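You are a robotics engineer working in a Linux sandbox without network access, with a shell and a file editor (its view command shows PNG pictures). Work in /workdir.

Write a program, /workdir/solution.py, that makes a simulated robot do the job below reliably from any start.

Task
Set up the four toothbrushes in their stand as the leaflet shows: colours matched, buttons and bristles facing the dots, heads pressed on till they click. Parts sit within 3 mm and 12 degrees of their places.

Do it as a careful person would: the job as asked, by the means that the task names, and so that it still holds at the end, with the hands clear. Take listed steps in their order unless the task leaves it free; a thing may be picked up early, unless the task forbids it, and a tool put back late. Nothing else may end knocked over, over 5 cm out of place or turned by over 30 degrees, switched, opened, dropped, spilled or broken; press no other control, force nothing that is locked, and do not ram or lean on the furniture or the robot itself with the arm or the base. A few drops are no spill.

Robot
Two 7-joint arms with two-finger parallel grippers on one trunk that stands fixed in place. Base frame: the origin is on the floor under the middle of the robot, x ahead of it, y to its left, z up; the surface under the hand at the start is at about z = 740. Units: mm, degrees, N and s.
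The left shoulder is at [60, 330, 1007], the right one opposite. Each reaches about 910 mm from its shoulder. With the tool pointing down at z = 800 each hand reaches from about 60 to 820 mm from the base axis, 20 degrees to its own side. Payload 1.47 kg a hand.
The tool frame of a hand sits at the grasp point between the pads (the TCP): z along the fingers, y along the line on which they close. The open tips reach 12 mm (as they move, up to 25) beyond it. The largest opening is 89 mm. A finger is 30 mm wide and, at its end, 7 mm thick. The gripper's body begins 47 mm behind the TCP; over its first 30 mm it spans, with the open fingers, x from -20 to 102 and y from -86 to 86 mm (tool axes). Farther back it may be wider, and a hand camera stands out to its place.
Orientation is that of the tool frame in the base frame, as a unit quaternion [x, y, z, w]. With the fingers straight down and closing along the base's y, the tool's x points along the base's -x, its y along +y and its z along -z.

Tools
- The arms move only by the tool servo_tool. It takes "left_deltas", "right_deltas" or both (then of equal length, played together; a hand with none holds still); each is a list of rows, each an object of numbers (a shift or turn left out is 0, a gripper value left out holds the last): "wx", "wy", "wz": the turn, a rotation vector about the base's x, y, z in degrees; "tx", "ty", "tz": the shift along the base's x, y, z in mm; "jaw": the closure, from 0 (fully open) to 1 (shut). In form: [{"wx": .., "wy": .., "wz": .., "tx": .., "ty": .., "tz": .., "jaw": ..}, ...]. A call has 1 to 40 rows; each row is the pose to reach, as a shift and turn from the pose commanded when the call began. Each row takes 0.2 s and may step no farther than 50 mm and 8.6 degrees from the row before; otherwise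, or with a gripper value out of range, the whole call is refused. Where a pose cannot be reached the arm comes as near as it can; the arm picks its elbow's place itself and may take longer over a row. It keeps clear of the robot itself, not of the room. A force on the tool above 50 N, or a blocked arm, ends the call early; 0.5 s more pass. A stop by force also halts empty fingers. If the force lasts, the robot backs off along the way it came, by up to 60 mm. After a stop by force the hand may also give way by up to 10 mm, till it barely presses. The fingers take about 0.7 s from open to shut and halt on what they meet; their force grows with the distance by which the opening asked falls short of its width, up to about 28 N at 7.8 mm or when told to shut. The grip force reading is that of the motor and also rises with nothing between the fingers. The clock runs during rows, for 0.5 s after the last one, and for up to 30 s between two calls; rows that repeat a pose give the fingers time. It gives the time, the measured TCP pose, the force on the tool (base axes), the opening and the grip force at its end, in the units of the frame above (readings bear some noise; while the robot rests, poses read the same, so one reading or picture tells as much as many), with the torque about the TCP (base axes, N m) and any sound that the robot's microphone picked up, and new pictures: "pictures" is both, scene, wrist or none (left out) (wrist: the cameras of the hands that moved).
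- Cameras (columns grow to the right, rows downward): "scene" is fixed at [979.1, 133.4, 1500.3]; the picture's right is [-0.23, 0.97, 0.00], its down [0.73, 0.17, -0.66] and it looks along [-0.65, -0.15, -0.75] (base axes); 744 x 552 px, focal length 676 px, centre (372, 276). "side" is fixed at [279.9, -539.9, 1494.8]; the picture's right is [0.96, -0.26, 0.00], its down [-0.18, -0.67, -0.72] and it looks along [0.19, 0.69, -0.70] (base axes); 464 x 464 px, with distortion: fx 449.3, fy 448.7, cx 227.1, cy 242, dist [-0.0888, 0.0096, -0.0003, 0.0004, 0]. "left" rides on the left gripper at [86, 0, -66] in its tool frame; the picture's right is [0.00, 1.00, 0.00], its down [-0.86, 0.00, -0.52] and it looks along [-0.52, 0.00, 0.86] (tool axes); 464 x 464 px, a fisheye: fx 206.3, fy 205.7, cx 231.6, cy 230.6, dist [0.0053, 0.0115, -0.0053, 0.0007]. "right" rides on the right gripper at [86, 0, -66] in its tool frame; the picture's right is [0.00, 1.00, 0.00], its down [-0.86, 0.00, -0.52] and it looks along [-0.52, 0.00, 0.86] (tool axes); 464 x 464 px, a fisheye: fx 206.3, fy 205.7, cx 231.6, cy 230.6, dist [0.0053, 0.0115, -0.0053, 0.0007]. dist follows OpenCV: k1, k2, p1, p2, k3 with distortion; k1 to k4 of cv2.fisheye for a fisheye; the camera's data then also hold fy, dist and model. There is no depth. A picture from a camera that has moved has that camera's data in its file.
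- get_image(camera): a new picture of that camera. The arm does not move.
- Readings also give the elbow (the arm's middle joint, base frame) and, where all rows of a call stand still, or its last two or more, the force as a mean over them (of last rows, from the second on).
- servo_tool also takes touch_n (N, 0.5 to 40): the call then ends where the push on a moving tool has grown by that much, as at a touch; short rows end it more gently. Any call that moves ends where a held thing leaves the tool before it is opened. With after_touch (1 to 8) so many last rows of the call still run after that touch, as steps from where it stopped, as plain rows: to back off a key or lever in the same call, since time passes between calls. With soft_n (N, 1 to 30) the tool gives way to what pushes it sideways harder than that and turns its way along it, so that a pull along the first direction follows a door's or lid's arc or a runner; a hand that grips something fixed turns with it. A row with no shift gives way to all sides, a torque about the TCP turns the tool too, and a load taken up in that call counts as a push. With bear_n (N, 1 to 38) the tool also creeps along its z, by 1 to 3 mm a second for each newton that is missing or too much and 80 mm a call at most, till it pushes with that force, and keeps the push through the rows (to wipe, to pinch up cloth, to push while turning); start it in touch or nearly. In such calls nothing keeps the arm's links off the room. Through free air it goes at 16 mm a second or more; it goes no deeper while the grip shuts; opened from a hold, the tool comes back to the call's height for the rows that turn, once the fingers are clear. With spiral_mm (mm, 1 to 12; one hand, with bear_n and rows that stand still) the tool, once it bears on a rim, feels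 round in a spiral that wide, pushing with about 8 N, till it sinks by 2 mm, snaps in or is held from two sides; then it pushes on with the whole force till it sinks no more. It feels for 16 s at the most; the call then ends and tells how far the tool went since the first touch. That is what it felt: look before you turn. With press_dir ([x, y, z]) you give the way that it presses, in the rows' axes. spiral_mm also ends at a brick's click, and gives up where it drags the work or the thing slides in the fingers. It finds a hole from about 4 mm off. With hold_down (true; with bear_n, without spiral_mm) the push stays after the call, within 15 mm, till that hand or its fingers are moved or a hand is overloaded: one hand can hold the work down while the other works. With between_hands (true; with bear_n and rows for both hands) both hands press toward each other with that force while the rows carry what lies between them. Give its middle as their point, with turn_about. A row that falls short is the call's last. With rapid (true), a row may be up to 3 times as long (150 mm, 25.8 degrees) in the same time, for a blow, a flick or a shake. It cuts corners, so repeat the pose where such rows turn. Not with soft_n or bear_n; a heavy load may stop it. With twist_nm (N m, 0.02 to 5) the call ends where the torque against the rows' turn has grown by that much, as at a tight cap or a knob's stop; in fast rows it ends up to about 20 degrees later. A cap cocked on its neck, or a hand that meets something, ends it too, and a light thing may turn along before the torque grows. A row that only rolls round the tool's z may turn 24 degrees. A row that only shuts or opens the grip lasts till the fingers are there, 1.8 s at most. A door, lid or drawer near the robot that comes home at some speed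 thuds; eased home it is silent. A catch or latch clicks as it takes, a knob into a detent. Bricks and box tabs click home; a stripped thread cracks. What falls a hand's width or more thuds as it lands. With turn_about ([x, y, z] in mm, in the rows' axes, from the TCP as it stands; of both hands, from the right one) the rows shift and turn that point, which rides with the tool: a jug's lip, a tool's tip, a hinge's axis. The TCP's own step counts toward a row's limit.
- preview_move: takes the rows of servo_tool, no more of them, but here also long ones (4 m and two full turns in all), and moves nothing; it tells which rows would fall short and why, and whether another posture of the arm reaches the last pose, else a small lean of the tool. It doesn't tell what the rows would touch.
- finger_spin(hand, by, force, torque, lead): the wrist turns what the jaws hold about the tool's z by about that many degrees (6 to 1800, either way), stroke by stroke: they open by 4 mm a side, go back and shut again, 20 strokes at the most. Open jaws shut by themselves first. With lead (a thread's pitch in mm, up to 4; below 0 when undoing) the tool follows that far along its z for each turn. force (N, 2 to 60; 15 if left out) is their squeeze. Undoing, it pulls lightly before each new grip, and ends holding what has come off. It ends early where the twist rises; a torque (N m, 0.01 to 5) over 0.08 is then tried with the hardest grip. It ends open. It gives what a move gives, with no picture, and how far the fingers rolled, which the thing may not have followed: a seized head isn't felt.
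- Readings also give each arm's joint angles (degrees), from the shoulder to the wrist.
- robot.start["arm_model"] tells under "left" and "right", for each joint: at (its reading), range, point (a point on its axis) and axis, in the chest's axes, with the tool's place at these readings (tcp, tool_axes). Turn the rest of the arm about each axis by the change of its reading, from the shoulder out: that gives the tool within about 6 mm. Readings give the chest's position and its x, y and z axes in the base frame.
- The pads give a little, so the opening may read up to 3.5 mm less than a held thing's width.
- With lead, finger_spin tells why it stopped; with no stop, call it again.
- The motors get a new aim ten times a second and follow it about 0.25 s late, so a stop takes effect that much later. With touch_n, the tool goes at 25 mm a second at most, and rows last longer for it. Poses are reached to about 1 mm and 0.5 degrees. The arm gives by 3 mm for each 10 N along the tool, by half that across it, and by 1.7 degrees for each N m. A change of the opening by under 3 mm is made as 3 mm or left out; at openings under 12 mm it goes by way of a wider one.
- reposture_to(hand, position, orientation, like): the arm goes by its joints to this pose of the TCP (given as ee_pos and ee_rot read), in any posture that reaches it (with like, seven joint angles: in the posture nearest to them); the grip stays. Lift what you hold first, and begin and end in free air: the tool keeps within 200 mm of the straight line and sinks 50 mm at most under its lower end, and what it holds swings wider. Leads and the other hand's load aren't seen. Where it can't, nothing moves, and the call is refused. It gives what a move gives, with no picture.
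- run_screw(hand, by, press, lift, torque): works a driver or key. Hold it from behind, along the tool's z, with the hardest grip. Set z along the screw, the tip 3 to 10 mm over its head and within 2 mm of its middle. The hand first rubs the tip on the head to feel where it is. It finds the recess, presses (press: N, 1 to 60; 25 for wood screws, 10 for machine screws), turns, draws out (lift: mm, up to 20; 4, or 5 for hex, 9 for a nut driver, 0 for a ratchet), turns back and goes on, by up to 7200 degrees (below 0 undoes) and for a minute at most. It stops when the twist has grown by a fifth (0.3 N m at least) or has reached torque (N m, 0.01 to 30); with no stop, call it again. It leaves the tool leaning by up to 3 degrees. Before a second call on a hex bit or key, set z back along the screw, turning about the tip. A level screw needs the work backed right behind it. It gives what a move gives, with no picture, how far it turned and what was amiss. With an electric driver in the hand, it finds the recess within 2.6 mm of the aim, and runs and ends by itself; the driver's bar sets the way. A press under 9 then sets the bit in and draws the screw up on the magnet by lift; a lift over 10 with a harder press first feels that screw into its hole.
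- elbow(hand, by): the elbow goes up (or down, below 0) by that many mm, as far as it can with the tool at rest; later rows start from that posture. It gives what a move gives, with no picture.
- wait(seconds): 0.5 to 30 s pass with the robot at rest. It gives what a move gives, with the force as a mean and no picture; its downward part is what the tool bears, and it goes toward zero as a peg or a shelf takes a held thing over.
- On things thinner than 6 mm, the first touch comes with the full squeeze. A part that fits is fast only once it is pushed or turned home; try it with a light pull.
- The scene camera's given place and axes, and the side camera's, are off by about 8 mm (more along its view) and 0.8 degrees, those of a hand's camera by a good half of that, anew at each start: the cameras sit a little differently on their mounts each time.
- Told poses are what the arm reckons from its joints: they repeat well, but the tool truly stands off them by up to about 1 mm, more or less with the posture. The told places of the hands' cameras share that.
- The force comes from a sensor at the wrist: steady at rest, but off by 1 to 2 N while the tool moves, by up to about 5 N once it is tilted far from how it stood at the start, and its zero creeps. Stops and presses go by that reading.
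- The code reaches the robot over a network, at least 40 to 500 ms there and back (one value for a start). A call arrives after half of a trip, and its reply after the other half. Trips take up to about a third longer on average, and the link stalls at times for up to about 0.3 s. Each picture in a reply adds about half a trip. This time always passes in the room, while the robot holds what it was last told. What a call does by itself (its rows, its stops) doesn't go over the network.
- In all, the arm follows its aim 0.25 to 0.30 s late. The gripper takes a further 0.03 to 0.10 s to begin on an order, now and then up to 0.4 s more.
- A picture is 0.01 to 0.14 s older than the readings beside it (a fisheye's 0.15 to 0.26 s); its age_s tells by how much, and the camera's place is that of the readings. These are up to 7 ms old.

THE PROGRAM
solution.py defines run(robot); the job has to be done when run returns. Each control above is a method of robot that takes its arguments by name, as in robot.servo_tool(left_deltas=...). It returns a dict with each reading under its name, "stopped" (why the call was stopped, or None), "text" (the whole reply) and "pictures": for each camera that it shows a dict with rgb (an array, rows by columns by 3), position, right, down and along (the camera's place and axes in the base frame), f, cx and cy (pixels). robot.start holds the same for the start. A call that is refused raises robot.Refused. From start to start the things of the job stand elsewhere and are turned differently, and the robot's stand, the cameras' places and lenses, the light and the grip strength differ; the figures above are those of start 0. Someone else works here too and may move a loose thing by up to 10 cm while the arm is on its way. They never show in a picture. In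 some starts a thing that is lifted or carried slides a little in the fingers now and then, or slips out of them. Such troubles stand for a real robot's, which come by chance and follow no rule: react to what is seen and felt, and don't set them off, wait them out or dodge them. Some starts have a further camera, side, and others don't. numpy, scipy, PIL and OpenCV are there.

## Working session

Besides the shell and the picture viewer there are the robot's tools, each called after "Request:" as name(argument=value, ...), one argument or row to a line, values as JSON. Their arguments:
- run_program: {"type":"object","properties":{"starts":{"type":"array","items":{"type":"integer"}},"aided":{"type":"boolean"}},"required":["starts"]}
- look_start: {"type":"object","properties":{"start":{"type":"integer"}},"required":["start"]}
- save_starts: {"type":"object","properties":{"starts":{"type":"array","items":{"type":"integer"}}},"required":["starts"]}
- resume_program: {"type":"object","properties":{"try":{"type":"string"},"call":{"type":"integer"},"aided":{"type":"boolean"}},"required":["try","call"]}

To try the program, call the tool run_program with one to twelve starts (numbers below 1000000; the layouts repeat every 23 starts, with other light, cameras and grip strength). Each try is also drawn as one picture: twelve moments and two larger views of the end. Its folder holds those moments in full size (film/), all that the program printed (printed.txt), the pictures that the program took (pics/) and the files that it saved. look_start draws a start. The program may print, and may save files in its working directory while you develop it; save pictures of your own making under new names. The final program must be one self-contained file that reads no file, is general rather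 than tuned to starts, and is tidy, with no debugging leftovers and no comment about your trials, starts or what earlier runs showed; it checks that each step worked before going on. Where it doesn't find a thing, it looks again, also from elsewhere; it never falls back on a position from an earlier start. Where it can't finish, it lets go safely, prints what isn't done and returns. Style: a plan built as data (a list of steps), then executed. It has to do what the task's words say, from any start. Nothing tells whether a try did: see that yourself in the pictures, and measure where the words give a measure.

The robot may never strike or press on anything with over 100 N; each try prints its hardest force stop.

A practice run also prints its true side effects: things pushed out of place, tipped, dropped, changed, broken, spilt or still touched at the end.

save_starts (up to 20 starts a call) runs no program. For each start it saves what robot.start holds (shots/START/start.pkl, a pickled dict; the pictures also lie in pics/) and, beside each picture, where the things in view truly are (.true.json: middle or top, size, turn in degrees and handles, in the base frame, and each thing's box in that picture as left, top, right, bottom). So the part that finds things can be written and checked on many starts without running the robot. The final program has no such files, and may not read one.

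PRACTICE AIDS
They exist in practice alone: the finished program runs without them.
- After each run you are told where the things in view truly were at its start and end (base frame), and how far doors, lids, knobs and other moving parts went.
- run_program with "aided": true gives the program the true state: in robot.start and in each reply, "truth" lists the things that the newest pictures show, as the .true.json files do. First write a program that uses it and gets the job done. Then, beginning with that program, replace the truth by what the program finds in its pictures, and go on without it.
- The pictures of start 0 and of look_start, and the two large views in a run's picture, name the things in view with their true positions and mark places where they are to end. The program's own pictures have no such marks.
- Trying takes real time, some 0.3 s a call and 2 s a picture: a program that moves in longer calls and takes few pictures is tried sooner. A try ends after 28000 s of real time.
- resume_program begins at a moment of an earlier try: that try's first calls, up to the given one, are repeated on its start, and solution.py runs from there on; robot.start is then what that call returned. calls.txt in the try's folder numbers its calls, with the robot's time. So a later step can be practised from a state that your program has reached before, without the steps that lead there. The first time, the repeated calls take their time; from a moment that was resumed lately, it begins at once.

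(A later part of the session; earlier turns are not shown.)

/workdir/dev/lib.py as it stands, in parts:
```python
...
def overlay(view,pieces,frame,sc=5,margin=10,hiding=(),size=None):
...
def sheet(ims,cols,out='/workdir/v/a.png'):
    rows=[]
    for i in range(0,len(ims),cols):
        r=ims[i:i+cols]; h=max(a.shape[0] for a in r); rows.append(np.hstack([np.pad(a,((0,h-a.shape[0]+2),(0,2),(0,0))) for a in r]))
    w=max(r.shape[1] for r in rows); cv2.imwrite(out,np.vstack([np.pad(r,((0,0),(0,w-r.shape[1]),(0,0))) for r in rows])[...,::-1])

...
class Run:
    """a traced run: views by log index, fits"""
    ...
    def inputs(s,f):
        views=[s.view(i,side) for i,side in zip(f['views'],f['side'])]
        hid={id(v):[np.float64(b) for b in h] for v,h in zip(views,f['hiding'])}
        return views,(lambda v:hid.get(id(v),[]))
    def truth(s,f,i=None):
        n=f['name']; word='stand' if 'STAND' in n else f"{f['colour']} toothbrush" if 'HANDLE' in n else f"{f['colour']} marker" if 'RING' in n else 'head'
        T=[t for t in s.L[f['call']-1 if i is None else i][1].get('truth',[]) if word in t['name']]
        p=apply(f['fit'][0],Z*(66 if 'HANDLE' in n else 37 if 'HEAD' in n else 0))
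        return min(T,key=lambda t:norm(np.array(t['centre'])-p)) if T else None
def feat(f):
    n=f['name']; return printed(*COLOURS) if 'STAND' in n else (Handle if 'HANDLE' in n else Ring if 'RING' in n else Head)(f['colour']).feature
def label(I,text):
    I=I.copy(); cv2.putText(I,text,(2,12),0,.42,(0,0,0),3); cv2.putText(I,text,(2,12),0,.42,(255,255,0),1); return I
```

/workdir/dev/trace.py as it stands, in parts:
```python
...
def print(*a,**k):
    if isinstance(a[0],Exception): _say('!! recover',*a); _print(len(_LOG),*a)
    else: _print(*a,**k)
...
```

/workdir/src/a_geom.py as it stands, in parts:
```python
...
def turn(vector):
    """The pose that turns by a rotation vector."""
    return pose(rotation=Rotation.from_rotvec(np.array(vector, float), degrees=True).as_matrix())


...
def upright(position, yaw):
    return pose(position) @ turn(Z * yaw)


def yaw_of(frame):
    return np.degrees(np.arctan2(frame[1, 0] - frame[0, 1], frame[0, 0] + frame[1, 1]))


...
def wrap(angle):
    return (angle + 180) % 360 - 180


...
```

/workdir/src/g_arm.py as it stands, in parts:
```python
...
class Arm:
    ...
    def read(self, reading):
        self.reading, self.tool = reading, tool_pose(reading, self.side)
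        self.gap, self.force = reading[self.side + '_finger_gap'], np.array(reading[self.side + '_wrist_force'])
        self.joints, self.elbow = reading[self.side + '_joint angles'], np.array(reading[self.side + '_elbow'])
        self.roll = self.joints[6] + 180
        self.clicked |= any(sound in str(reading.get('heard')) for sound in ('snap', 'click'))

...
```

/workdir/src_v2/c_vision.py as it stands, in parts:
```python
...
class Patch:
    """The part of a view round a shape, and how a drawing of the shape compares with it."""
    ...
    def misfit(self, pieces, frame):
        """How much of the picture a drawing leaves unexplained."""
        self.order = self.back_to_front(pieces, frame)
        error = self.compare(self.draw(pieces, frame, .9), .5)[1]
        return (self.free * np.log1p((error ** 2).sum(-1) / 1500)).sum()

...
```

```bash
cd /workdir && cat > dev/t2.py <<'E'
exec(open('/workdir/dev/lib.py').read())
ims=[]
for run,call in (('015_start12',56),('015_start2',47),('015_start12',197),('015_start11',166),('015_start9',122),('015_start2',233),('015_start2',359)):
    R=Run(run); f=[f for f in R.fits if f['call']==call][0]; V,h=R.inputs(f); t=R.truth(f); P=globals()[f['name']]
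    T=upright(f['fit'][0][:3,3],t['yaw']-90)
    p=Patch(V[0],P,T,feat(f),h,24); m=[p.misfit(P,T@turn(Z*s)) for s in range(0,360,30)]
    print(run,call,np.round(np.array(m)-min(m)).astype(int),'base %.0f'%min(m),'guess err %.0f'%wrap(yaw_of(f['guess'])-yaw_of(T)),t['centre'],t['yaw'],t['tilt'])
    ims.append(label(overlay(V[0],P,T,hiding=h(V[0]),size=260,margin=24),str(call)))
sheet(ims,7)
E
python3 dev/t2.py; grep "identify HEAD" runs/015_start9/out.txt | cut -c15-100
```

```text
015_start12 56 [ 58 245 535 507 225   0  63  84 387 508 225   0] base 525 guess err 1 [462.0, 268.0, 818.0] -42.0 0
015_start2 47 [ 65 179   0 168 247   3  73 179   0 159 260  73] base 578 guess err 4 [632.0, 146.0, 818.0] -96.0 0
015_start12 197 [  0 176 265 232 205  74  65  65  89  95 142  79] base 153 guess err -2 [416.0, 4.0, 789.0] -57.0 0
015_start11 166 [ 44 153 197 146  81   0   0   1  14  13  42  49] base 64 guess err -0 [471.0, -161.0, 789.0] -111.0 0
015_start9 122 [219 189  74  42 136 233 265 335 191   0 108 278] base 697 guess err -87 [425.0, -103.0, 789.0] -77.0 0
015_start2 233 [ 68   4   4   4  12  49  50  22   0  39 130 104] base 338 guess err -101 [493.0, -181.0, 789.0] -81.0 0
015_start2 359 [ 60 103 103 106 106 106 104 104 126 159  51   0] base 437 guess err 22 [493.0, -181.0, 789.0] -81.0 0
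 HEAD [433.8 92.1 752.5] yaw175 lean0.0 d[0.3 -0.5 -0.4][0.0 0.0 -0.2] m0.69 s0.81
 HEAD [431.7 27.0 752.1] yaw-150 lean0.0 d[-0.4 -0.7 -0.7][0.0 0.0 10.3] m0.68 s0.80
 HEAD [422.2 -110.4 752.5] yaw106 lean0.0 d[-0.4 1.0 -0.3][0.0 0.0 -14.1] m0.61 s0.44
 HEAD [428.0 -34.3 753.0] yaw162 lean0.0 d[-0.7 -0.1 0.2][0.0 0.0 -2.5] m0.54 s0.57
```

View /workdir/v/a.png

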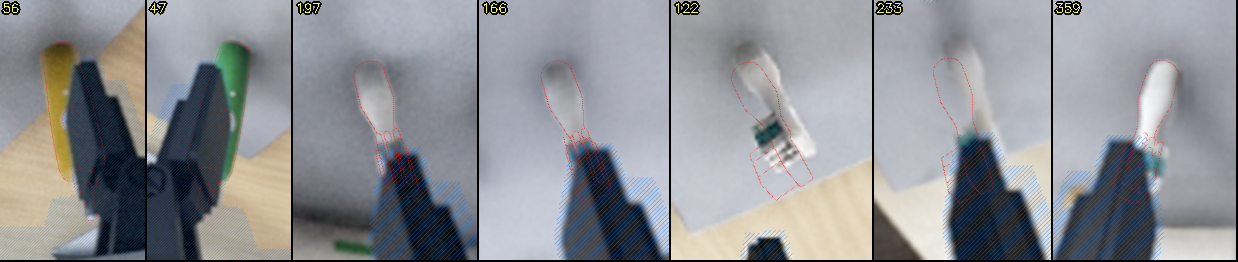

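```bash
cd /workdir && wc -l src/*.py && cat src/a_geom.py src/b_shapes.py
```

```text
   81 src/a_geom.py
  171 src/b_shapes.py
  258 src/c_vision.py
  110 src/d_search.py
   64 src/e_calib.py
  190 src/f_plan.py
  179 src/g_arm.py
  156 src/h_scene.py
  409 src/i_job.py
 1618 total
"""Set up four toothbrushes in their stand: handles first, then marker rings, then brush heads.

Lengths are in mm, angles in degrees, forces in N. A pose is a 4 x 4 matrix in the base frame.
A part's own frame has its origin in the middle of its foot, z along its axis and x out of its
front (button, bristles). The stand's frame lies in the middle of its top, x toward the dots.
"""
import contextlib
import functools
import itertools
from collections import namedtuple

import cv2
import numpy as np
from scipy.optimize import least_squares
from scipy.spatial.transform import Rotation


class Mishap(Exception):
    """Something has gone otherwise than planned; the step may be tried again."""


class Slip(Mishap):
    """A part has left the fingers, or they have caught it again somewhere else."""


# ------------------------------------------------------------------------------------ geometry

X, Y, Z = np.eye(3)
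inv, norm = np.linalg.inv, np.linalg.norm


def unit(vectors):
    return vectors / (norm(vectors, axis=-1, keepdims=True) + 1e-9)


def dot(first, second):
    return (first * second).sum(-1)


def pose(position=(0, 0, 0), rotation=np.eye(3)):
    result = np.eye(4)
    result[:3, :3], result[:3, 3] = rotation, position
    return result


def turn(vector):
    """The pose that turns by a rotation vector."""
    return pose(rotation=Rotation.from_rotvec(np.array(vector, float), degrees=True).as_matrix())


def rotvec(rotation):
    return Rotation.from_matrix(rotation[..., :3, :3].copy()).as_rotvec(degrees=True)


def apply(frame, points):
    return np.asarray(points, float) @ frame[:3, :3].T + frame[:3, 3]


def upright(position, yaw):
    return pose(position) @ turn(Z * yaw)


def yaw_of(frame):
    return np.degrees(np.arctan2(frame[1, 0] - frame[0, 1], frame[0, 0] + frame[1, 1]))


def lean_of(frame):
    return np.degrees(np.arccos(np.clip(frame[2, 2], -1, 1)))


def wrap(angle):
    return (angle + 180) % 360 - 180


def ramp(value, low, high):
    return np.clip((value - low) / (high - low), 0, 1)


def differ(first, second, shift, angle):
    """Whether two poses lie farther apart than a shift or a turn."""
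    return norm(first[:3, 3] - second[:3, 3]) > shift or norm(rotvec(inv(first) @ second)) > angle
# -------------------------------------------------------------------------------- the products

COLOURS = ('blue', 'pink', 'green', 'yellow')
# hue, tolerance of the hue, and the saturations over which a pixel comes to count
HUES = dict(blue=(215, 20, .28, .48), pink=(338, 26, .14, .34), green=(132, 28, .15, .38),
            yellow=(46, 12, .42, .60), teal=(183, 17, .15, .42))
COLOURED, WHITE, GREY, UNSURE = range(4)

STAND_SIZE = (68, 208, 36)
SLOTS = (-78, -26, 26, 78)                  # along the stand's y
DOTS = np.array([(20, y, 0) for y in SLOTS], float)
HOLES = np.array([(-6, y, 0) for y in SLOTS], float)
DOT_RADIUS, HOLE_DEPTH, BOARD_HEIGHT = 6.75, 26, 12
HOLE_PLAY = 13                              # how far a handle can turn either way in its oval hole
SHOULDER, COLLAR_TOP, SHAFT_TOP, RING_HEIGHT, HEAD_HEIGHT = 104, 112, 132, 8, 75

# A convex piece of a shape; one with a facing sits on the side of the body that faces that way.
Piece = namedtuple('Piece', 'label points facing', defaults=[None])


def oval(z, half_y, half_x=None, count=24):
    angle = np.arange(count) * 2 * np.pi / count
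    return np.c_[(half_x or half_y) * np.cos(angle), half_y * np.sin(angle), np.full(count, z)]


def lathe(label, profile, flat=1.0):
    ovals = [oval(z, radius, radius * flat) for z, radius in profile]
    return [Piece(label, np.vstack(pair)) for pair in zip(ovals, ovals[1:])]


def box(xs, ys, zs):
    return np.array(list(itertools.product(xs, ys, zs)), float)


def outline(pieces):
    return np.vstack([piece.points for piece in pieces])


def along_x(xs, y, z, half_y, half_z, count=10):
    """An oval rod that points out of the front."""
    rim = oval(0, half_y, half_z, count)[:, [2, 1, 0]]
    return np.vstack([rim + (x, y, z) for x in xs])


STAND_TOP = ([Piece(GREY, oval(0, 15.5, 12.5) + hole) for hole in HOLES]
             + [Piece(COLOURED, oval(0, DOT_RADIUS) + mark) for mark in DOTS])
STAND_BLOCKS = [box((-34, 34), (y - 26, y + 26), (-36, 0)) for y in SLOTS]
STAND_BALLS = np.array([(x, y, -4, 4) for x in np.linspace(-30, 30, 6) for y in np.linspace(-100, 100, 18)])
HANDLE_PROFILE = [(0, 12.8), (26, 12.8), (50, 13.7), (72, 13.8), (90, 13.2), (100, 12.5), (104.5, 11)]
BUTTON = np.array([12.5, 0, 75])
HANDLE_TOP = (lathe(WHITE, [(104.5, 5.8), (COLLAR_TOP, 5.8)]) + lathe(GREY, [(COLLAR_TOP, 2.4), (SHAFT_TOP, 2.4)])
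              + [Piece(WHITE, along_x((11, BUTTON[0]), 0, BUTTON[2], 5.4, 7.5, 16), X)])
HANDLE = lathe(COLOURED, HANDLE_PROFILE, .81) + HANDLE_TOP
RING = [Piece(COLOURED, np.vstack([oval(0, 8.7), oval(RING_HEIGHT, 8.7)])),
        Piece(UNSURE, oval(RING_HEIGHT, 5.5), Z), Piece(UNSURE, oval(0, 5.5), -Z)]
SEATED_HANDLE = HANDLE[1:]
RINGED_HANDLE = (SEATED_HANDLE[:-3] + lathe(COLOURED, [(SHOULDER, 8.7), (COLLAR_TOP, 8.7)])
                 + [Piece(WHITE, oval(COLLAR_TOP, 5.8))] + HANDLE_TOP[1:])
TUFTS = np.array([6.6, 0, 64.3])
HEAD = (lathe(GREY, [(0, 6.85), (21.6, 6.85), (39, 3.5), (52, 3.5)])
        + [Piece(GREY, np.vstack([box((-2, 2.3), (-5.3, 5.3), (54, 73)), box((-2, 2.3), (-3.3, 3.3), (52, 75))]))]
        + [Piece(COLOURED if abs(row) < 2 else WHITE, along_x((2.3, 11), 3.1 * column, TUFTS[2] + 2.7 * row, 1, 1, 8), X)
           for row in range(-3, 4) for column in (-1, 0, 1)])


def on_axis(heights):
    return np.outer(heights, Z)


def ovals(heights, radius):
    return np.vstack([oval(z, radius, count=8) for z in heights])


def resting(key, rotation, height):
    """A part's pose on a level at 0, with its key point over the origin."""
    frame = pose(Z * height) @ rotation
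    frame[:2, 3] = -apply(frame, key)[:2]
    return frame


ON_SIDE = turn(-90 * Y)                     # the front faces up
SPINS = np.arange(0, 360, 15)               # of a grasp about a part's axis; at 0 the camera is in front


class Part:
    """A part, where it is and how far it has got. The subclasses describe the kinds.

    pieces, body, balls      its shape for drawing, the same without its front, and for keeping clear
    middle, front            the height of its middle, and the point that tells its front
    key, spot, depth         a well coloured point, the radius of its spot and how deep the colour is
    inside, outside          points with and without its colour
    lying, perch             how it may lie once it has fallen, and its foot's height as supplied
    opening, width, release  the gap of the fingers to take it, round it and to leave it
    edges, edge_rise         heights at which the fingers may end, and the rise for each degree of tilt
    spin_costs               how bad each spin of the grasp is
    rise                     how far over a grasp the hand is clear of it
    play_in_hand             how far it is likely to have shifted and turned in the fingers
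    seat                     the height of its foot over the stand's top, once in place
    lead, rim                how far over the seat it hangs free, and where it may catch
    play                     how far off the middle it still goes on
    push, stops              the force to push it on with; how far over the seat it is let go or may stop
    """
    keyed, edge_rise, perch, depth, stages = True, 0, 0, 1, (3, 2, 2, 1, 0)
    least_match, push, stops = .42, 7, (0,)

    def __init__(self, colour):
        self.colour, self.feature = colour, tinted(colour, depth=self.depth)
        self.pose, self.last_seen = None, np.array([550., 0, 0])
        self.slot, self.done = None, set()

    def shows(self, found):
        """Whether a fit from close by has found the part."""
        return found.match > self.least_match

    def turn_shows(self, frame, views):
        """Whether any of the views can tell how the part is turned about its axis."""
        return self.keyed and any(self.fronts(unit(apply(inv(frame), view.camera[:3, 3]) - self.front))
                                  and view.sample(view.free(), apply(frame, [self.front])) > .9 for view in views)

    def lose(self):
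        if self.pose is not None:
            self.last_seen = self.pose[:3, 3]
        self.pose, self.slot, self.done = None, None, set()

    def __str__(self):
        return f'{self.colour} {type(self).__name__.lower()}'


class Handle(Part):
    pieces, body, middle, key, spot = HANDLE, lathe(COLOURED, HANDLE_PROFILE, .95) + HANDLE_TOP[:2], 66, 50 * Z, 12
    balls = np.array([(0, 0, z, 14) for z in range(12, 100, 10)] + [(0, 0, 106, 8), (0, 0, 119, 4), (0, 0, 128, 4)])
    inside, outside = on_axis(range(8, 100, 12)), [ovals((20, 50, 80), 26), on_axis((-12, 122))]
    lying = [resting(z * Z, ON_SIDE, 11) for z in range(10, 100, 8)]
    opening, width, release, edges, edge_rise, rise = 50, 27, 39, (87,), .1, 62
    spin_costs = np.where(SPINS % 90, np.inf, .3 * (SPINS > 0))
    play_in_hand = (1, 0, 1, 0, 0, 0)
    seat, lead, rim, play = -HOLE_DEPTH, HOLE_DEPTH, HOLE_DEPTH, 1.5

    front = BUTTON

    def fronts(self, sight):
        return sight[0] > .35


class Ring(Part):
    pieces, body, middle, key, spot, depth = RING, RING, 4, 5 * Z, 13, .8
    balls = np.array([(0, 0, 4, 9.5)])
    inside, outside = ovals((3, 7), 7.3), [ovals((4,), 17), on_axis((25, 35, 45))]
    lying, perch = [resting(4 * Z, ON_SIDE, 8.7)], 8
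    opening, width, release, edges, edge_rise, rise, keyed = 35, 17.3, 27, (1,), 1 / 16, 58, False
    play_in_hand = (1, .4, .4, 0, 0, 0)
    seat, lead, rim, play = SHOULDER - HOLE_DEPTH, SHAFT_TOP - SHOULDER, RING_HEIGHT, 1.1


class Head(Part):
    pieces, body, middle, key, spot, depth = HEAD, HEAD[:3], 30, TUFTS, 6, .45
    balls = np.array([(0, 0, z, 7) for z in (6, 15, 24)] + [(0, 0, z, 5) for z in (33, 41, 49)]
                     + [(4, 0, z, 9) for z in (59, 68)])
    inside, outside = box((4, 9), (-2.5, 2.5), (62, 66)), [ovals((64,), 22)]
    lying = [resting(TUFTS, ON_SIDE @ turn(Z * roll), 6.85) for roll in (-100, -50, 0, 50, 100)]
    opening, width, release, edges, rise = 35, 13.7, 30, (9, 13, 16), 80
    spin_costs = np.interp(abs(wrap(SPINS)), (15, 30, 45, 135, 150, 180), (0, .5, 8, 8, 1.5, 1))  # bristles off the pads
    play_in_hand = (1, .4, .4, .7, 1, 3)
    seat, lead, rim, play = COLLAR_TOP - HOLE_DEPTH, SHAFT_TOP - COLLAR_TOP, SHAFT_TOP - COLLAR_TOP, .7
    least_match, stages, push, stops, front = .25, (0, 0, 0, 0), 16, (8, 13.5), TUFTS

    def fronts(self, sight):
        return sight[0] > -.25

    def shows(self, found):
        return found.sharp > .4
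```

```bash
cd /workdir && cat src/c_vision.py src/d_search.py
```

```text
# ------------------------------------------------------------------------------------- pictures

FULL_GAP = 88.9


def tip_reach(gap):
    """How far the fingertips stand beyond the TCP at an opening."""
    return np.sqrt(55 ** 2 - (35.5 - (FULL_GAP - gap) / 2) ** 2) - 30


def gripper_boxes(gap):
    """The gripper as boxes (low corner, high corner) in the tool frame; the fingers come first."""
    half, tip = gap / 2, tip_reach(gap)
    finger = [((-15, half, tip - 12), (15, half + 7.8, tip)),
              ((-15, half, tip - 40), (15, half + 13.6, tip - 12)),
              ((-16, half + 3, tip - 52), (16, half + 23, tip - 36)),
              ((-17, min(half + 3, 12), -75), (17, half + 34, tip - 52))]
    mirrored = [((a[0], -b[1], a[2]), (b[0], -a[1], b[2])) for a, b in finger]
    body = [((-17, -half - 52, -75), (17, half + 52, -40)), ((-22, -54, -75), (38, 54, -47)), ((-42, -64, -250), (42, 64, -75)),
            ((-66, -24, -140), (-40, 24, -82)), ((38, -20, -100), (110, 20, -47))]
    return np.array(finger + mirrored + body, float)


def tool_pose(reading, side):
    return pose(reading[side + '_ee_pos'], Rotation.from_quat(reading[side + '_ee_rot']).as_matrix())


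def told_axes(picture):
    u, _, v = np.linalg.svd(np.c_[picture['right'], picture['down'], picture['along']])
    return u @ v


class Eye:
    """What is known of a hand's camera: its pose on the tool and its colour cast."""

    def __init__(self, start, side):
        picture = start['pictures'][side]
        self.side = side
        self.told = inv(tool_pose(start, side)) @ pose(picture['position'], told_axes(picture))
        self.mount = self.told.copy()
        self.gain = np.ones(3, np.float32)


class View:
    """One picture of a hand's fisheye camera."""

    def __init__(self, reading, eye):
        self.held = []                      # the outline of what the hand holds
        self.eye, self.picture = eye, reading['pictures'][eye.side]
        self.tool = pose(reading[eye.side + '_ee_pos'], told_axes(self.picture) @ eye.told[:3, :3].T)
        self.gap = reading[eye.side + '_finger_gap']
        self.size = self.picture['rgb'].shape[1::-1]

    @property
    def camera(self):
        return self.tool @ self.eye.mount

    @property
    def rgb(self):
        return self.picture['rgb'] * self.eye.gain

    def project(self, points):
        camera, lens = self.camera, self.picture
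        q = (np.asarray(points, float) - camera[:3, 3]) @ camera[:3, :3]
        radius = np.hypot(q[..., 0], q[..., 1]) + 1e-9
        angle = np.minimum(np.arctan2(radius, q[..., 2]), 1.5)
        scale = angle * np.polyval([*lens['dist'][::-1], 1], angle ** 2) / radius
        return q[..., :2] * scale[..., None] * (lens['f'], lens['fy']) + (lens['cx'], lens['cy'])

    def sample(self, image, points):
        """The image's values at points in the room; 0 outside the picture."""
        uv = self.project(points).astype(np.float32)
        flat = uv.reshape(-1, 2)
        flat = np.vstack([flat, np.zeros((-len(flat) % 256, 2), np.float32)]).reshape(-1, 256, 2)
        values = cv2.remap(image, flat, None, cv2.INTER_LINEAR).reshape(-1, *image.shape[2:])
        return values[:uv.size // 2].reshape(uv.shape[:-1] + image.shape[2:])

    def shade(self, mask, points):
        """Mark the outline of a convex body in a mask; its edges bend with the lens."""
        pairs = (points[:, None, None] + (points[None, :, None] - points[:, None, None])
                 * np.array([0, .25, .5])[:, None]).reshape(-1, 3) if len(points) < 12 else points
        cv2.fillConvexPoly(mask, cv2.convexHull(np.round(self.project(pairs)).astype(np.int32)), 1)

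    def free(self, hiding=()):
        """1 where the picture shows the room, 0 on the gripper, the rim and the hiding bodies."""
        mask = np.ones(self.size[::-1], np.uint8)
        cv2.circle(mask, (round(self.picture['cx']), round(self.picture['cy'])), min(self.size) // 2 - 6, 0, -1)
        mask[int(self.project(apply(self.tool, (38, 0, -45)))[1]):] = 1
        for low, high in gripper_boxes(self.gap)[:8]:
            self.shade(mask, apply(self.tool, box(*zip(low, high))))
        for points in hiding:
            self.shade(mask, points)
        return 1 - cv2.dilate(mask, np.ones((3, 3), np.uint8)).astype(np.float32)


def blur(image, sigma):
    return cv2.GaussianBlur(image, (0, 0), sigma)


def tinted(*colours, depth=1.0, slack=1.0):
    """A feature: how surely each pixel has one of the colours, from 0 to 1."""
    def feature(rgb):
        hue, saturation, value = cv2.split(cv2.cvtColor(blur(rgb, .6) / 255, cv2.COLOR_RGB2HSV))
        return np.max([ramp(abs(wrap(hue - centre)) / slack, width, .6 * width) * ramp(saturation / depth, low, high)
                       for centre, width, low, high in map(HUES.get, colours)], 0) * ramp(value, .05, .12)
    return feature


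def printed(*colours):
    """A feature for marks printed on white: their colours against the lightest that is near."""
    tint = tinted(*colours, depth=.55, slack=1.8)
    return lambda rgb: tint(255 * rgb / (cv2.dilate(blur(rgb, 1), np.ones((25, 25), np.uint8)) + 5))


def pale(rgb):
    """A feature: how far each pixel stands out white from what lies round it."""
    least = np.clip(rgb.min(-1), 0, 255).astype(np.uint8)
    return ramp(blur(least.astype(np.float32), .7) / (cv2.medianBlur(least, 31) + 5.), 1, 1.25)


# ------------------------------------------------------------- fitting a shape to the pictures

FINE = 5                                    # drawing resolution, in steps per pixel
Fit = namedtuple('Fit', 'pose spread match sharp')


class Patch:
    """The part of a view round a shape, and how a drawing of the shape compares with it."""

    def __init__(self, view, pieces, frame, feature, hiding, margin):
        self.view = view
        uv = view.project(apply(frame, outline(pieces)))
        self.low = np.clip(np.floor(uv.min(0)) - margin, 0, view.size).astype(int)
        high = np.clip(np.ceil(uv.max(0)) + margin, 0, view.size).astype(int)
        window = np.s_[self.low[1]:high[1], self.low[0]:high[0]]
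        rgb = view.rgb[window]
        self.free = view.free(hiding(view))[window] if hiding else np.ones(rgb.shape[:2], np.float32)
        self.light = rgb ** 2 / 300
        self.usable = self.free.sum() > 200 and min(self.free.shape) > 8
        if self.usable:
            self.colour = feature(rgb)
        self.pixels_per_mm = view.picture['f'] / norm(view.camera[:3, 3] - apply(frame, pieces[-1].points[0]))
        self.order = self.back_to_front(pieces, frame)

    def back_to_front(self, pieces, frame):
        sights = apply(inv(frame), self.view.camera[:3, 3]) - [piece.points.mean(0) for piece in pieces]
        facing = [0 if piece.facing is None else np.sign(sight @ piece.facing - .02)
                  for piece, sight in zip(pieces, unit(sights))]
        return np.lexsort((-norm(sights, axis=1), facing))

    def draw(self, pieces, frame, sigma):
        """The share of each label in each pixel, the background last."""
        height, width = self.free.shape
        canvas = np.zeros((height * FINE, width * FINE, 4), np.uint8)
        uv = self.view.project(apply(frame, outline(pieces)))
        uv = np.round(((uv - self.low + .5) * FINE - .5) * 16).astype(np.int32)
        outlines = np.split(uv, np.cumsum([len(piece.points) for piece in pieces]))
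        for index in self.order:
            ink = [255 * (label == pieces[index].label) for label in range(4)]
            cv2.fillConvexPoly(canvas, cv2.convexHull(outlines[index]), ink, shift=4)
        share = blur(cv2.resize(canvas, (width, height), interpolation=cv2.INTER_AREA) / np.float32(255), sigma)
        return np.dstack([share, 1 - share.sum(-1)])

    def compare(self, share, coarse):
        """Each label's local colour, the picture, and the weight of each pixel."""
        sigma = max(coarse, .01)
        weight = self.free * ramp(share[..., UNSURE], .25, .02)
        rgb = blur(self.light, sigma)
        colours = np.zeros(share.shape + (4,), np.float32)
        for label in range(5):
            pure = (weight * share[..., label] ** 4)[..., None]
            mean = (pure * rgb).sum((0, 1)) / (pure.sum() + 1e-6)
            local = blur(np.dstack([pure * rgb, pure]), 2 + coarse)
            colours[..., label, :3] = (local[..., :3] + 1e-3 * mean) / (local[..., 3:] + 1e-3)
        vivid = 250 if coarse else 0
        colours[..., COLOURED, 3] = vivid
        seen = np.dstack([rgb, vivid * blur(self.colour, sigma)])
        expected = np.einsum('hwl,hwlc->hwc', share, colours)
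        contrast = 2 * np.einsum('hwl,hwl->hw', share, ((colours - expected[:, :, None]) ** 2).sum(-1))
        contrast /= 1.02 - (share ** 2).sum(-1)
        error = seen - expected
        noise = 3 + .4 * expected[..., :3].sum(-1) + .015 * contrast + (.1 if coarse else .6) * (error ** 2).sum(-1)
        return colours, error, weight / noise / 12

    def equations(self, drawing, steps, coarse):
        """Normal equations for the unknowns of drawing(change) -> (pieces, frame)."""
        coarse, steps = coarse * self.pixels_per_mm, steps * (1 + coarse)
        sigma = np.hypot(.75, coarse)
        colours, error, weight = self.compare(self.draw(*drawing(0 * steps), sigma), coarse)
        slopes = []
        for step in np.diag(steps):
            change = self.draw(*drawing(step), sigma) - self.draw(*drawing(-step), sigma)
            slopes.append(np.einsum('hwl,hwlc->hwc', change, colours).ravel() / (2 * step.sum()))
        slopes = np.array(slopes)
        weighted = slopes * np.repeat(weight.ravel(), 4)
        return weighted @ slopes.T, weighted @ error.ravel()

    def misfit(self, pieces, frame):
        """How much of the picture a drawing leaves unexplained."""
        self.order = self.back_to_front(pieces, frame)
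        error = self.compare(self.draw(pieces, frame, .9), .5)[1]
        return (self.free * np.log1p((error ** 2).sum(-1) / 1500)).sum()

    def agreement(self, pieces, frame):
        """Counts of pixels, each with its total: coloured as drawn, coloured just outside the
        drawing, and along the outline with the step in brightness that the drawing has."""
        share = self.draw(pieces, frame, .75)
        weight = self.free * (1 - share[..., UNSURE])
        inside = weight * share[..., COLOURED] ** 2
        fringe = weight * (blur(share[..., COLOURED], 2.5) > .1) * (share[..., COLOURED] < .1)
        drawn, seen = np.gradient(share[..., -1]), np.gradient(np.log(blur(self.light, .5) + 10), axis=(0, 1))
        edge = weight * np.hypot(*drawn)
        across = norm(drawn[0][..., None] * seen[0] + drawn[1][..., None] * seen[1], axis=-1) / (np.hypot(*drawn) + 1e-6)
        sharp = ramp(across / (np.hypot(*norm(seen, axis=-1)) + .04), .4, .7)
        return [((total * hit).sum(), total.sum()) for total, hit in
                ((inside, self.colour), (fringe, self.colour), (edge, sharp))]


def fit(pieces, feature, guess, views, doubt, hiding=lambda view: (), stages=(2, 2, 1, .5, 0, 0, 0, 0), pivot=pose()):
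    """The pose near a guess at which a drawing of the pieces best explains the views.

    doubt gives the guess's uncertainty as three shifts and three turns of the frame pivot, which
    rides on the shape; what has 0 stays fixed. stages are the blurs, in mm, to work through.
    match tells how well the colours agree and sharp how much of the outline shows, up to 1.
    """
    doubt = np.array(doubt, float)
    loose = doubt > 0

    def moved(values):
        change = np.zeros(6)
        change[loose] = values
        return guess @ pivot @ pose(change[:3]) @ turn(change[3:]) @ inv(pivot)

    patches = [Patch(view, pieces, guess, feature, hiding, 10 + 5 * stages[0]) for view in views]
    patches = [patch for patch in patches if patch.usable]
    extent = np.abs(apply(inv(pivot), outline(pieces))).max(0)
    levers = np.array([max(extent[1:]), max(extent[::2]), max(extent[:2])])
    steps = np.r_[.4, .4, .4, np.degrees(.5 / levers)][loose]
    values = np.zeros(loose.sum())
    for coarse in stages:
        information, pull = np.diag(doubt[loose] ** -2), -values / doubt[loose] ** 2
        for patch in patches:
            more = patch.equations(lambda step: (pieces, moved(values + step)), steps, coarse)
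            information, pull = information + more[0], pull + more[1]
        values = values + 1.3 * np.linalg.solve(information, pull)
    spread = np.zeros(6)
    spread[loose] = np.sqrt(np.diag(inv(information)))
    hits, totals = sum((np.array(patch.agreement(pieces, moved(values))) for patch in patches), np.zeros((3, 2))).T
    coloured, spill, sharp = hits / (totals + 5)
    return Fit(moved(values), spread, coloured - spill, sharp)


def best_spin(pieces, feature, frame, views, hiding):
    """The pose spun about its axis to where a drawing of the pieces best explains the views."""
    patches = [Patch(view, pieces, frame, feature, hiding, 24) for view in views]
    return min((frame @ turn(Z * spin) for spin in range(0, 360, 15)),
               key=lambda spun: sum(patch.misfit(pieces, spun) for patch in patches if patch.usable))

# ------------------------------------------------------------------- searching the work surface

class Evidence:
    """How strongly a set of views, taken together, shows a feature at points in the room."""

    def __init__(self, views, feature, hiding=lambda view: ()):
        self.layers = []
        for view in views:
            free = view.free(hiding(view))
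            self.layers.append((view, np.dstack([feature(view.rgb) * free, free]).astype(np.float32)))

    def at(self, points):
        total = sum(view.sample(layer, points) for view, layer in self.layers)
        return total[..., 0] / np.maximum(total[..., 1], min(2, len(self.layers)))

    def on(self, frames, probes):
        """The feature at the probe points of each of many frames."""
        return self.at(np.einsum('nij,pj->npi', frames[:, :3, :3], probes) + frames[:, None, :3, 3])


def level_grid(zone, height, step):
    xs, ys = np.meshgrid(np.arange(*zone[0], step), np.arange(*zone[1], step))
    return np.dstack([xs, ys, np.full(xs.shape, height)])


def spots(evidence, zone, height, radius, count):
    """The places on a level where the feature makes a spot of about that radius."""
    grid = level_grid(zone, height, 2)
    value = evidence.at(grid)
    value = blur(value, radius / 4) - blur(value, radius)
    peaks = (value >= cv2.dilate(value, np.ones((7, 7), np.uint8))) & (value > .02)
    return grid[peaks][np.argsort(-value[peaks])[:count]]


def spread_round(points, attitudes, step):
    """Frames at each point, in each attitude, turned about the vertical in steps."""
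    turned = np.array([turn(Z * yaw) @ attitude for yaw in range(0, 360, step) for attitude in attitudes])
    frames = np.tile(turned, (len(points), 1, 1))
    frames[:, :3, 3] += np.repeat(points, len(turned), 0)
    return frames


def search_stand(views, zone, height, hiding=lambda view: (), colours=None):
    """The stand's rough pose and the colours of its dots, or None unless enough dots show.

    All four are needed to read the colours, three if those are known.
    """
    tints = [Evidence(views, printed(colour), hiding) for colour in COLOURS]
    seeds = np.vstack([spots(tint, zone, height, 7, 10) for tint in tints[:3]])
    if not len(seeds):
        return None
    frames = spread_round(seeds, [pose(-mark) for mark in DOTS], 2)
    around = (DOTS[:, None] + [(0, 14, 0), (0, -14, 0), (-11, 0, 0)]).reshape(-1, 3)
    votes = np.array([tint.on(frames, DOTS) - tint.on(frames, around).reshape(-1, 4, 3).mean(-1) for tint in tints])
    orders = np.array([[*map(COLOURS.index, colours)]] if colours else [*itertools.permutations(range(4))])
    votes = votes.transpose(1, 0, 2)[:, orders, range(4)]
    light = Evidence(views, lambda rgb: rgb.min(-1))
    between = light.on(frames, (HOLES[1:] + HOLES[:-1]) / 2).mean(1) + 1
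    holes = ramp(light.on(frames, HOLES) / between[:, None], .95, .75).mean(1)
    score = votes.mean(-1) + .5 * holes[:, None]
    best, order = np.unravel_index(score.argmax(), score.shape)
    if (votes[best, order] > .2).sum() < (3 if colours else 4) or score.max() < (.55 if colours else .7):
        return None
    return frames[best], [COLOURS[index] for index in orders[order]]


def candidates(part, views, zone, places, hiding):
    """Likely poses of a part, best first. places lists levels, each with the attitudes on it."""
    tint = Evidence(views, part.feature, hiding)
    white = Evidence(views, pale, hiding) if isinstance(part, Head) else None
    found = []
    for level, attitudes in places:
        height = level + np.mean([apply(attitude, part.key)[2] for attitude in attitudes])
        seeds = spots(tint, zone, height, part.spot, 12)
        seeds[:, 2] = level
        for seed in seeds:
            frames = spread_round(seed[None], attitudes, 10)
            score = tint.on(frames, part.inside).mean(1) - np.max([tint.on(frames, p).mean(1) for p in part.outside], 0)
            if white:
                body = white.on(frames, on_axis(range(4, 75, 6))).mean(1) - white.on(frames, ovals((10, 40), 16)).mean(1)
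                score = np.sqrt(max(score.max(), 0)) * (.5 + body)
            found.append((score.max(), frames[score.argmax()]))
    kept = []
    for score, frame in sorted(found, key=lambda item: -item[0]):
        if score > .1 and all(norm(apply(frame, part.key) - apply(other, part.key)) > 15 for _, other in kept):
            kept.append((score, frame))
    return kept


def best_views(frame, part, views, hiding, count=3):
    """The views that show the most of a part at a pose, and the largest."""
    points, coloured = apply(frame, part.balls[:, :3]), apply(frame, part.inside)

    def worth(view):
        shown = view.sample(view.free(hiding(view)), points).mean()
        colour = view.sample(part.feature(view.rgb).astype(np.float32), coloured).mean()
        return shown * (.3 + colour) / norm(view.camera[:3, 3] - points.mean(0))
    return sorted(views, key=worth)[-count:]


def identify(part, guess, views, hiding):
    """A part's fit from a rough place and any spin."""
    views, pivot = best_views(guess, part, views, hiding, 10), pose(Z * part.middle)
    doubt = np.array((3, 3, 0, 0, 0, 0) if lean_of(guess) < 45 else (1, 4, 6, 10, 1, 0))
    frame = fit(part.body, part.feature, guess, views[-3:], doubt, hiding, part.stages, pivot).pose
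    if part.keyed:
        frame = best_spin(part.pieces, part.feature, frame, views, hiding)
    views = views[-3:] + [view for view in views[:-3] if part.turn_shows(frame, [view])][-2:]
    doubt = doubt / 2 + (0, 0, .5, 0, 0, 8 * part.turn_shows(frame, views))
    return fit(part.pieces, part.feature, frame, views, doubt, hiding, (1, .5, 0, 0), pivot)
```

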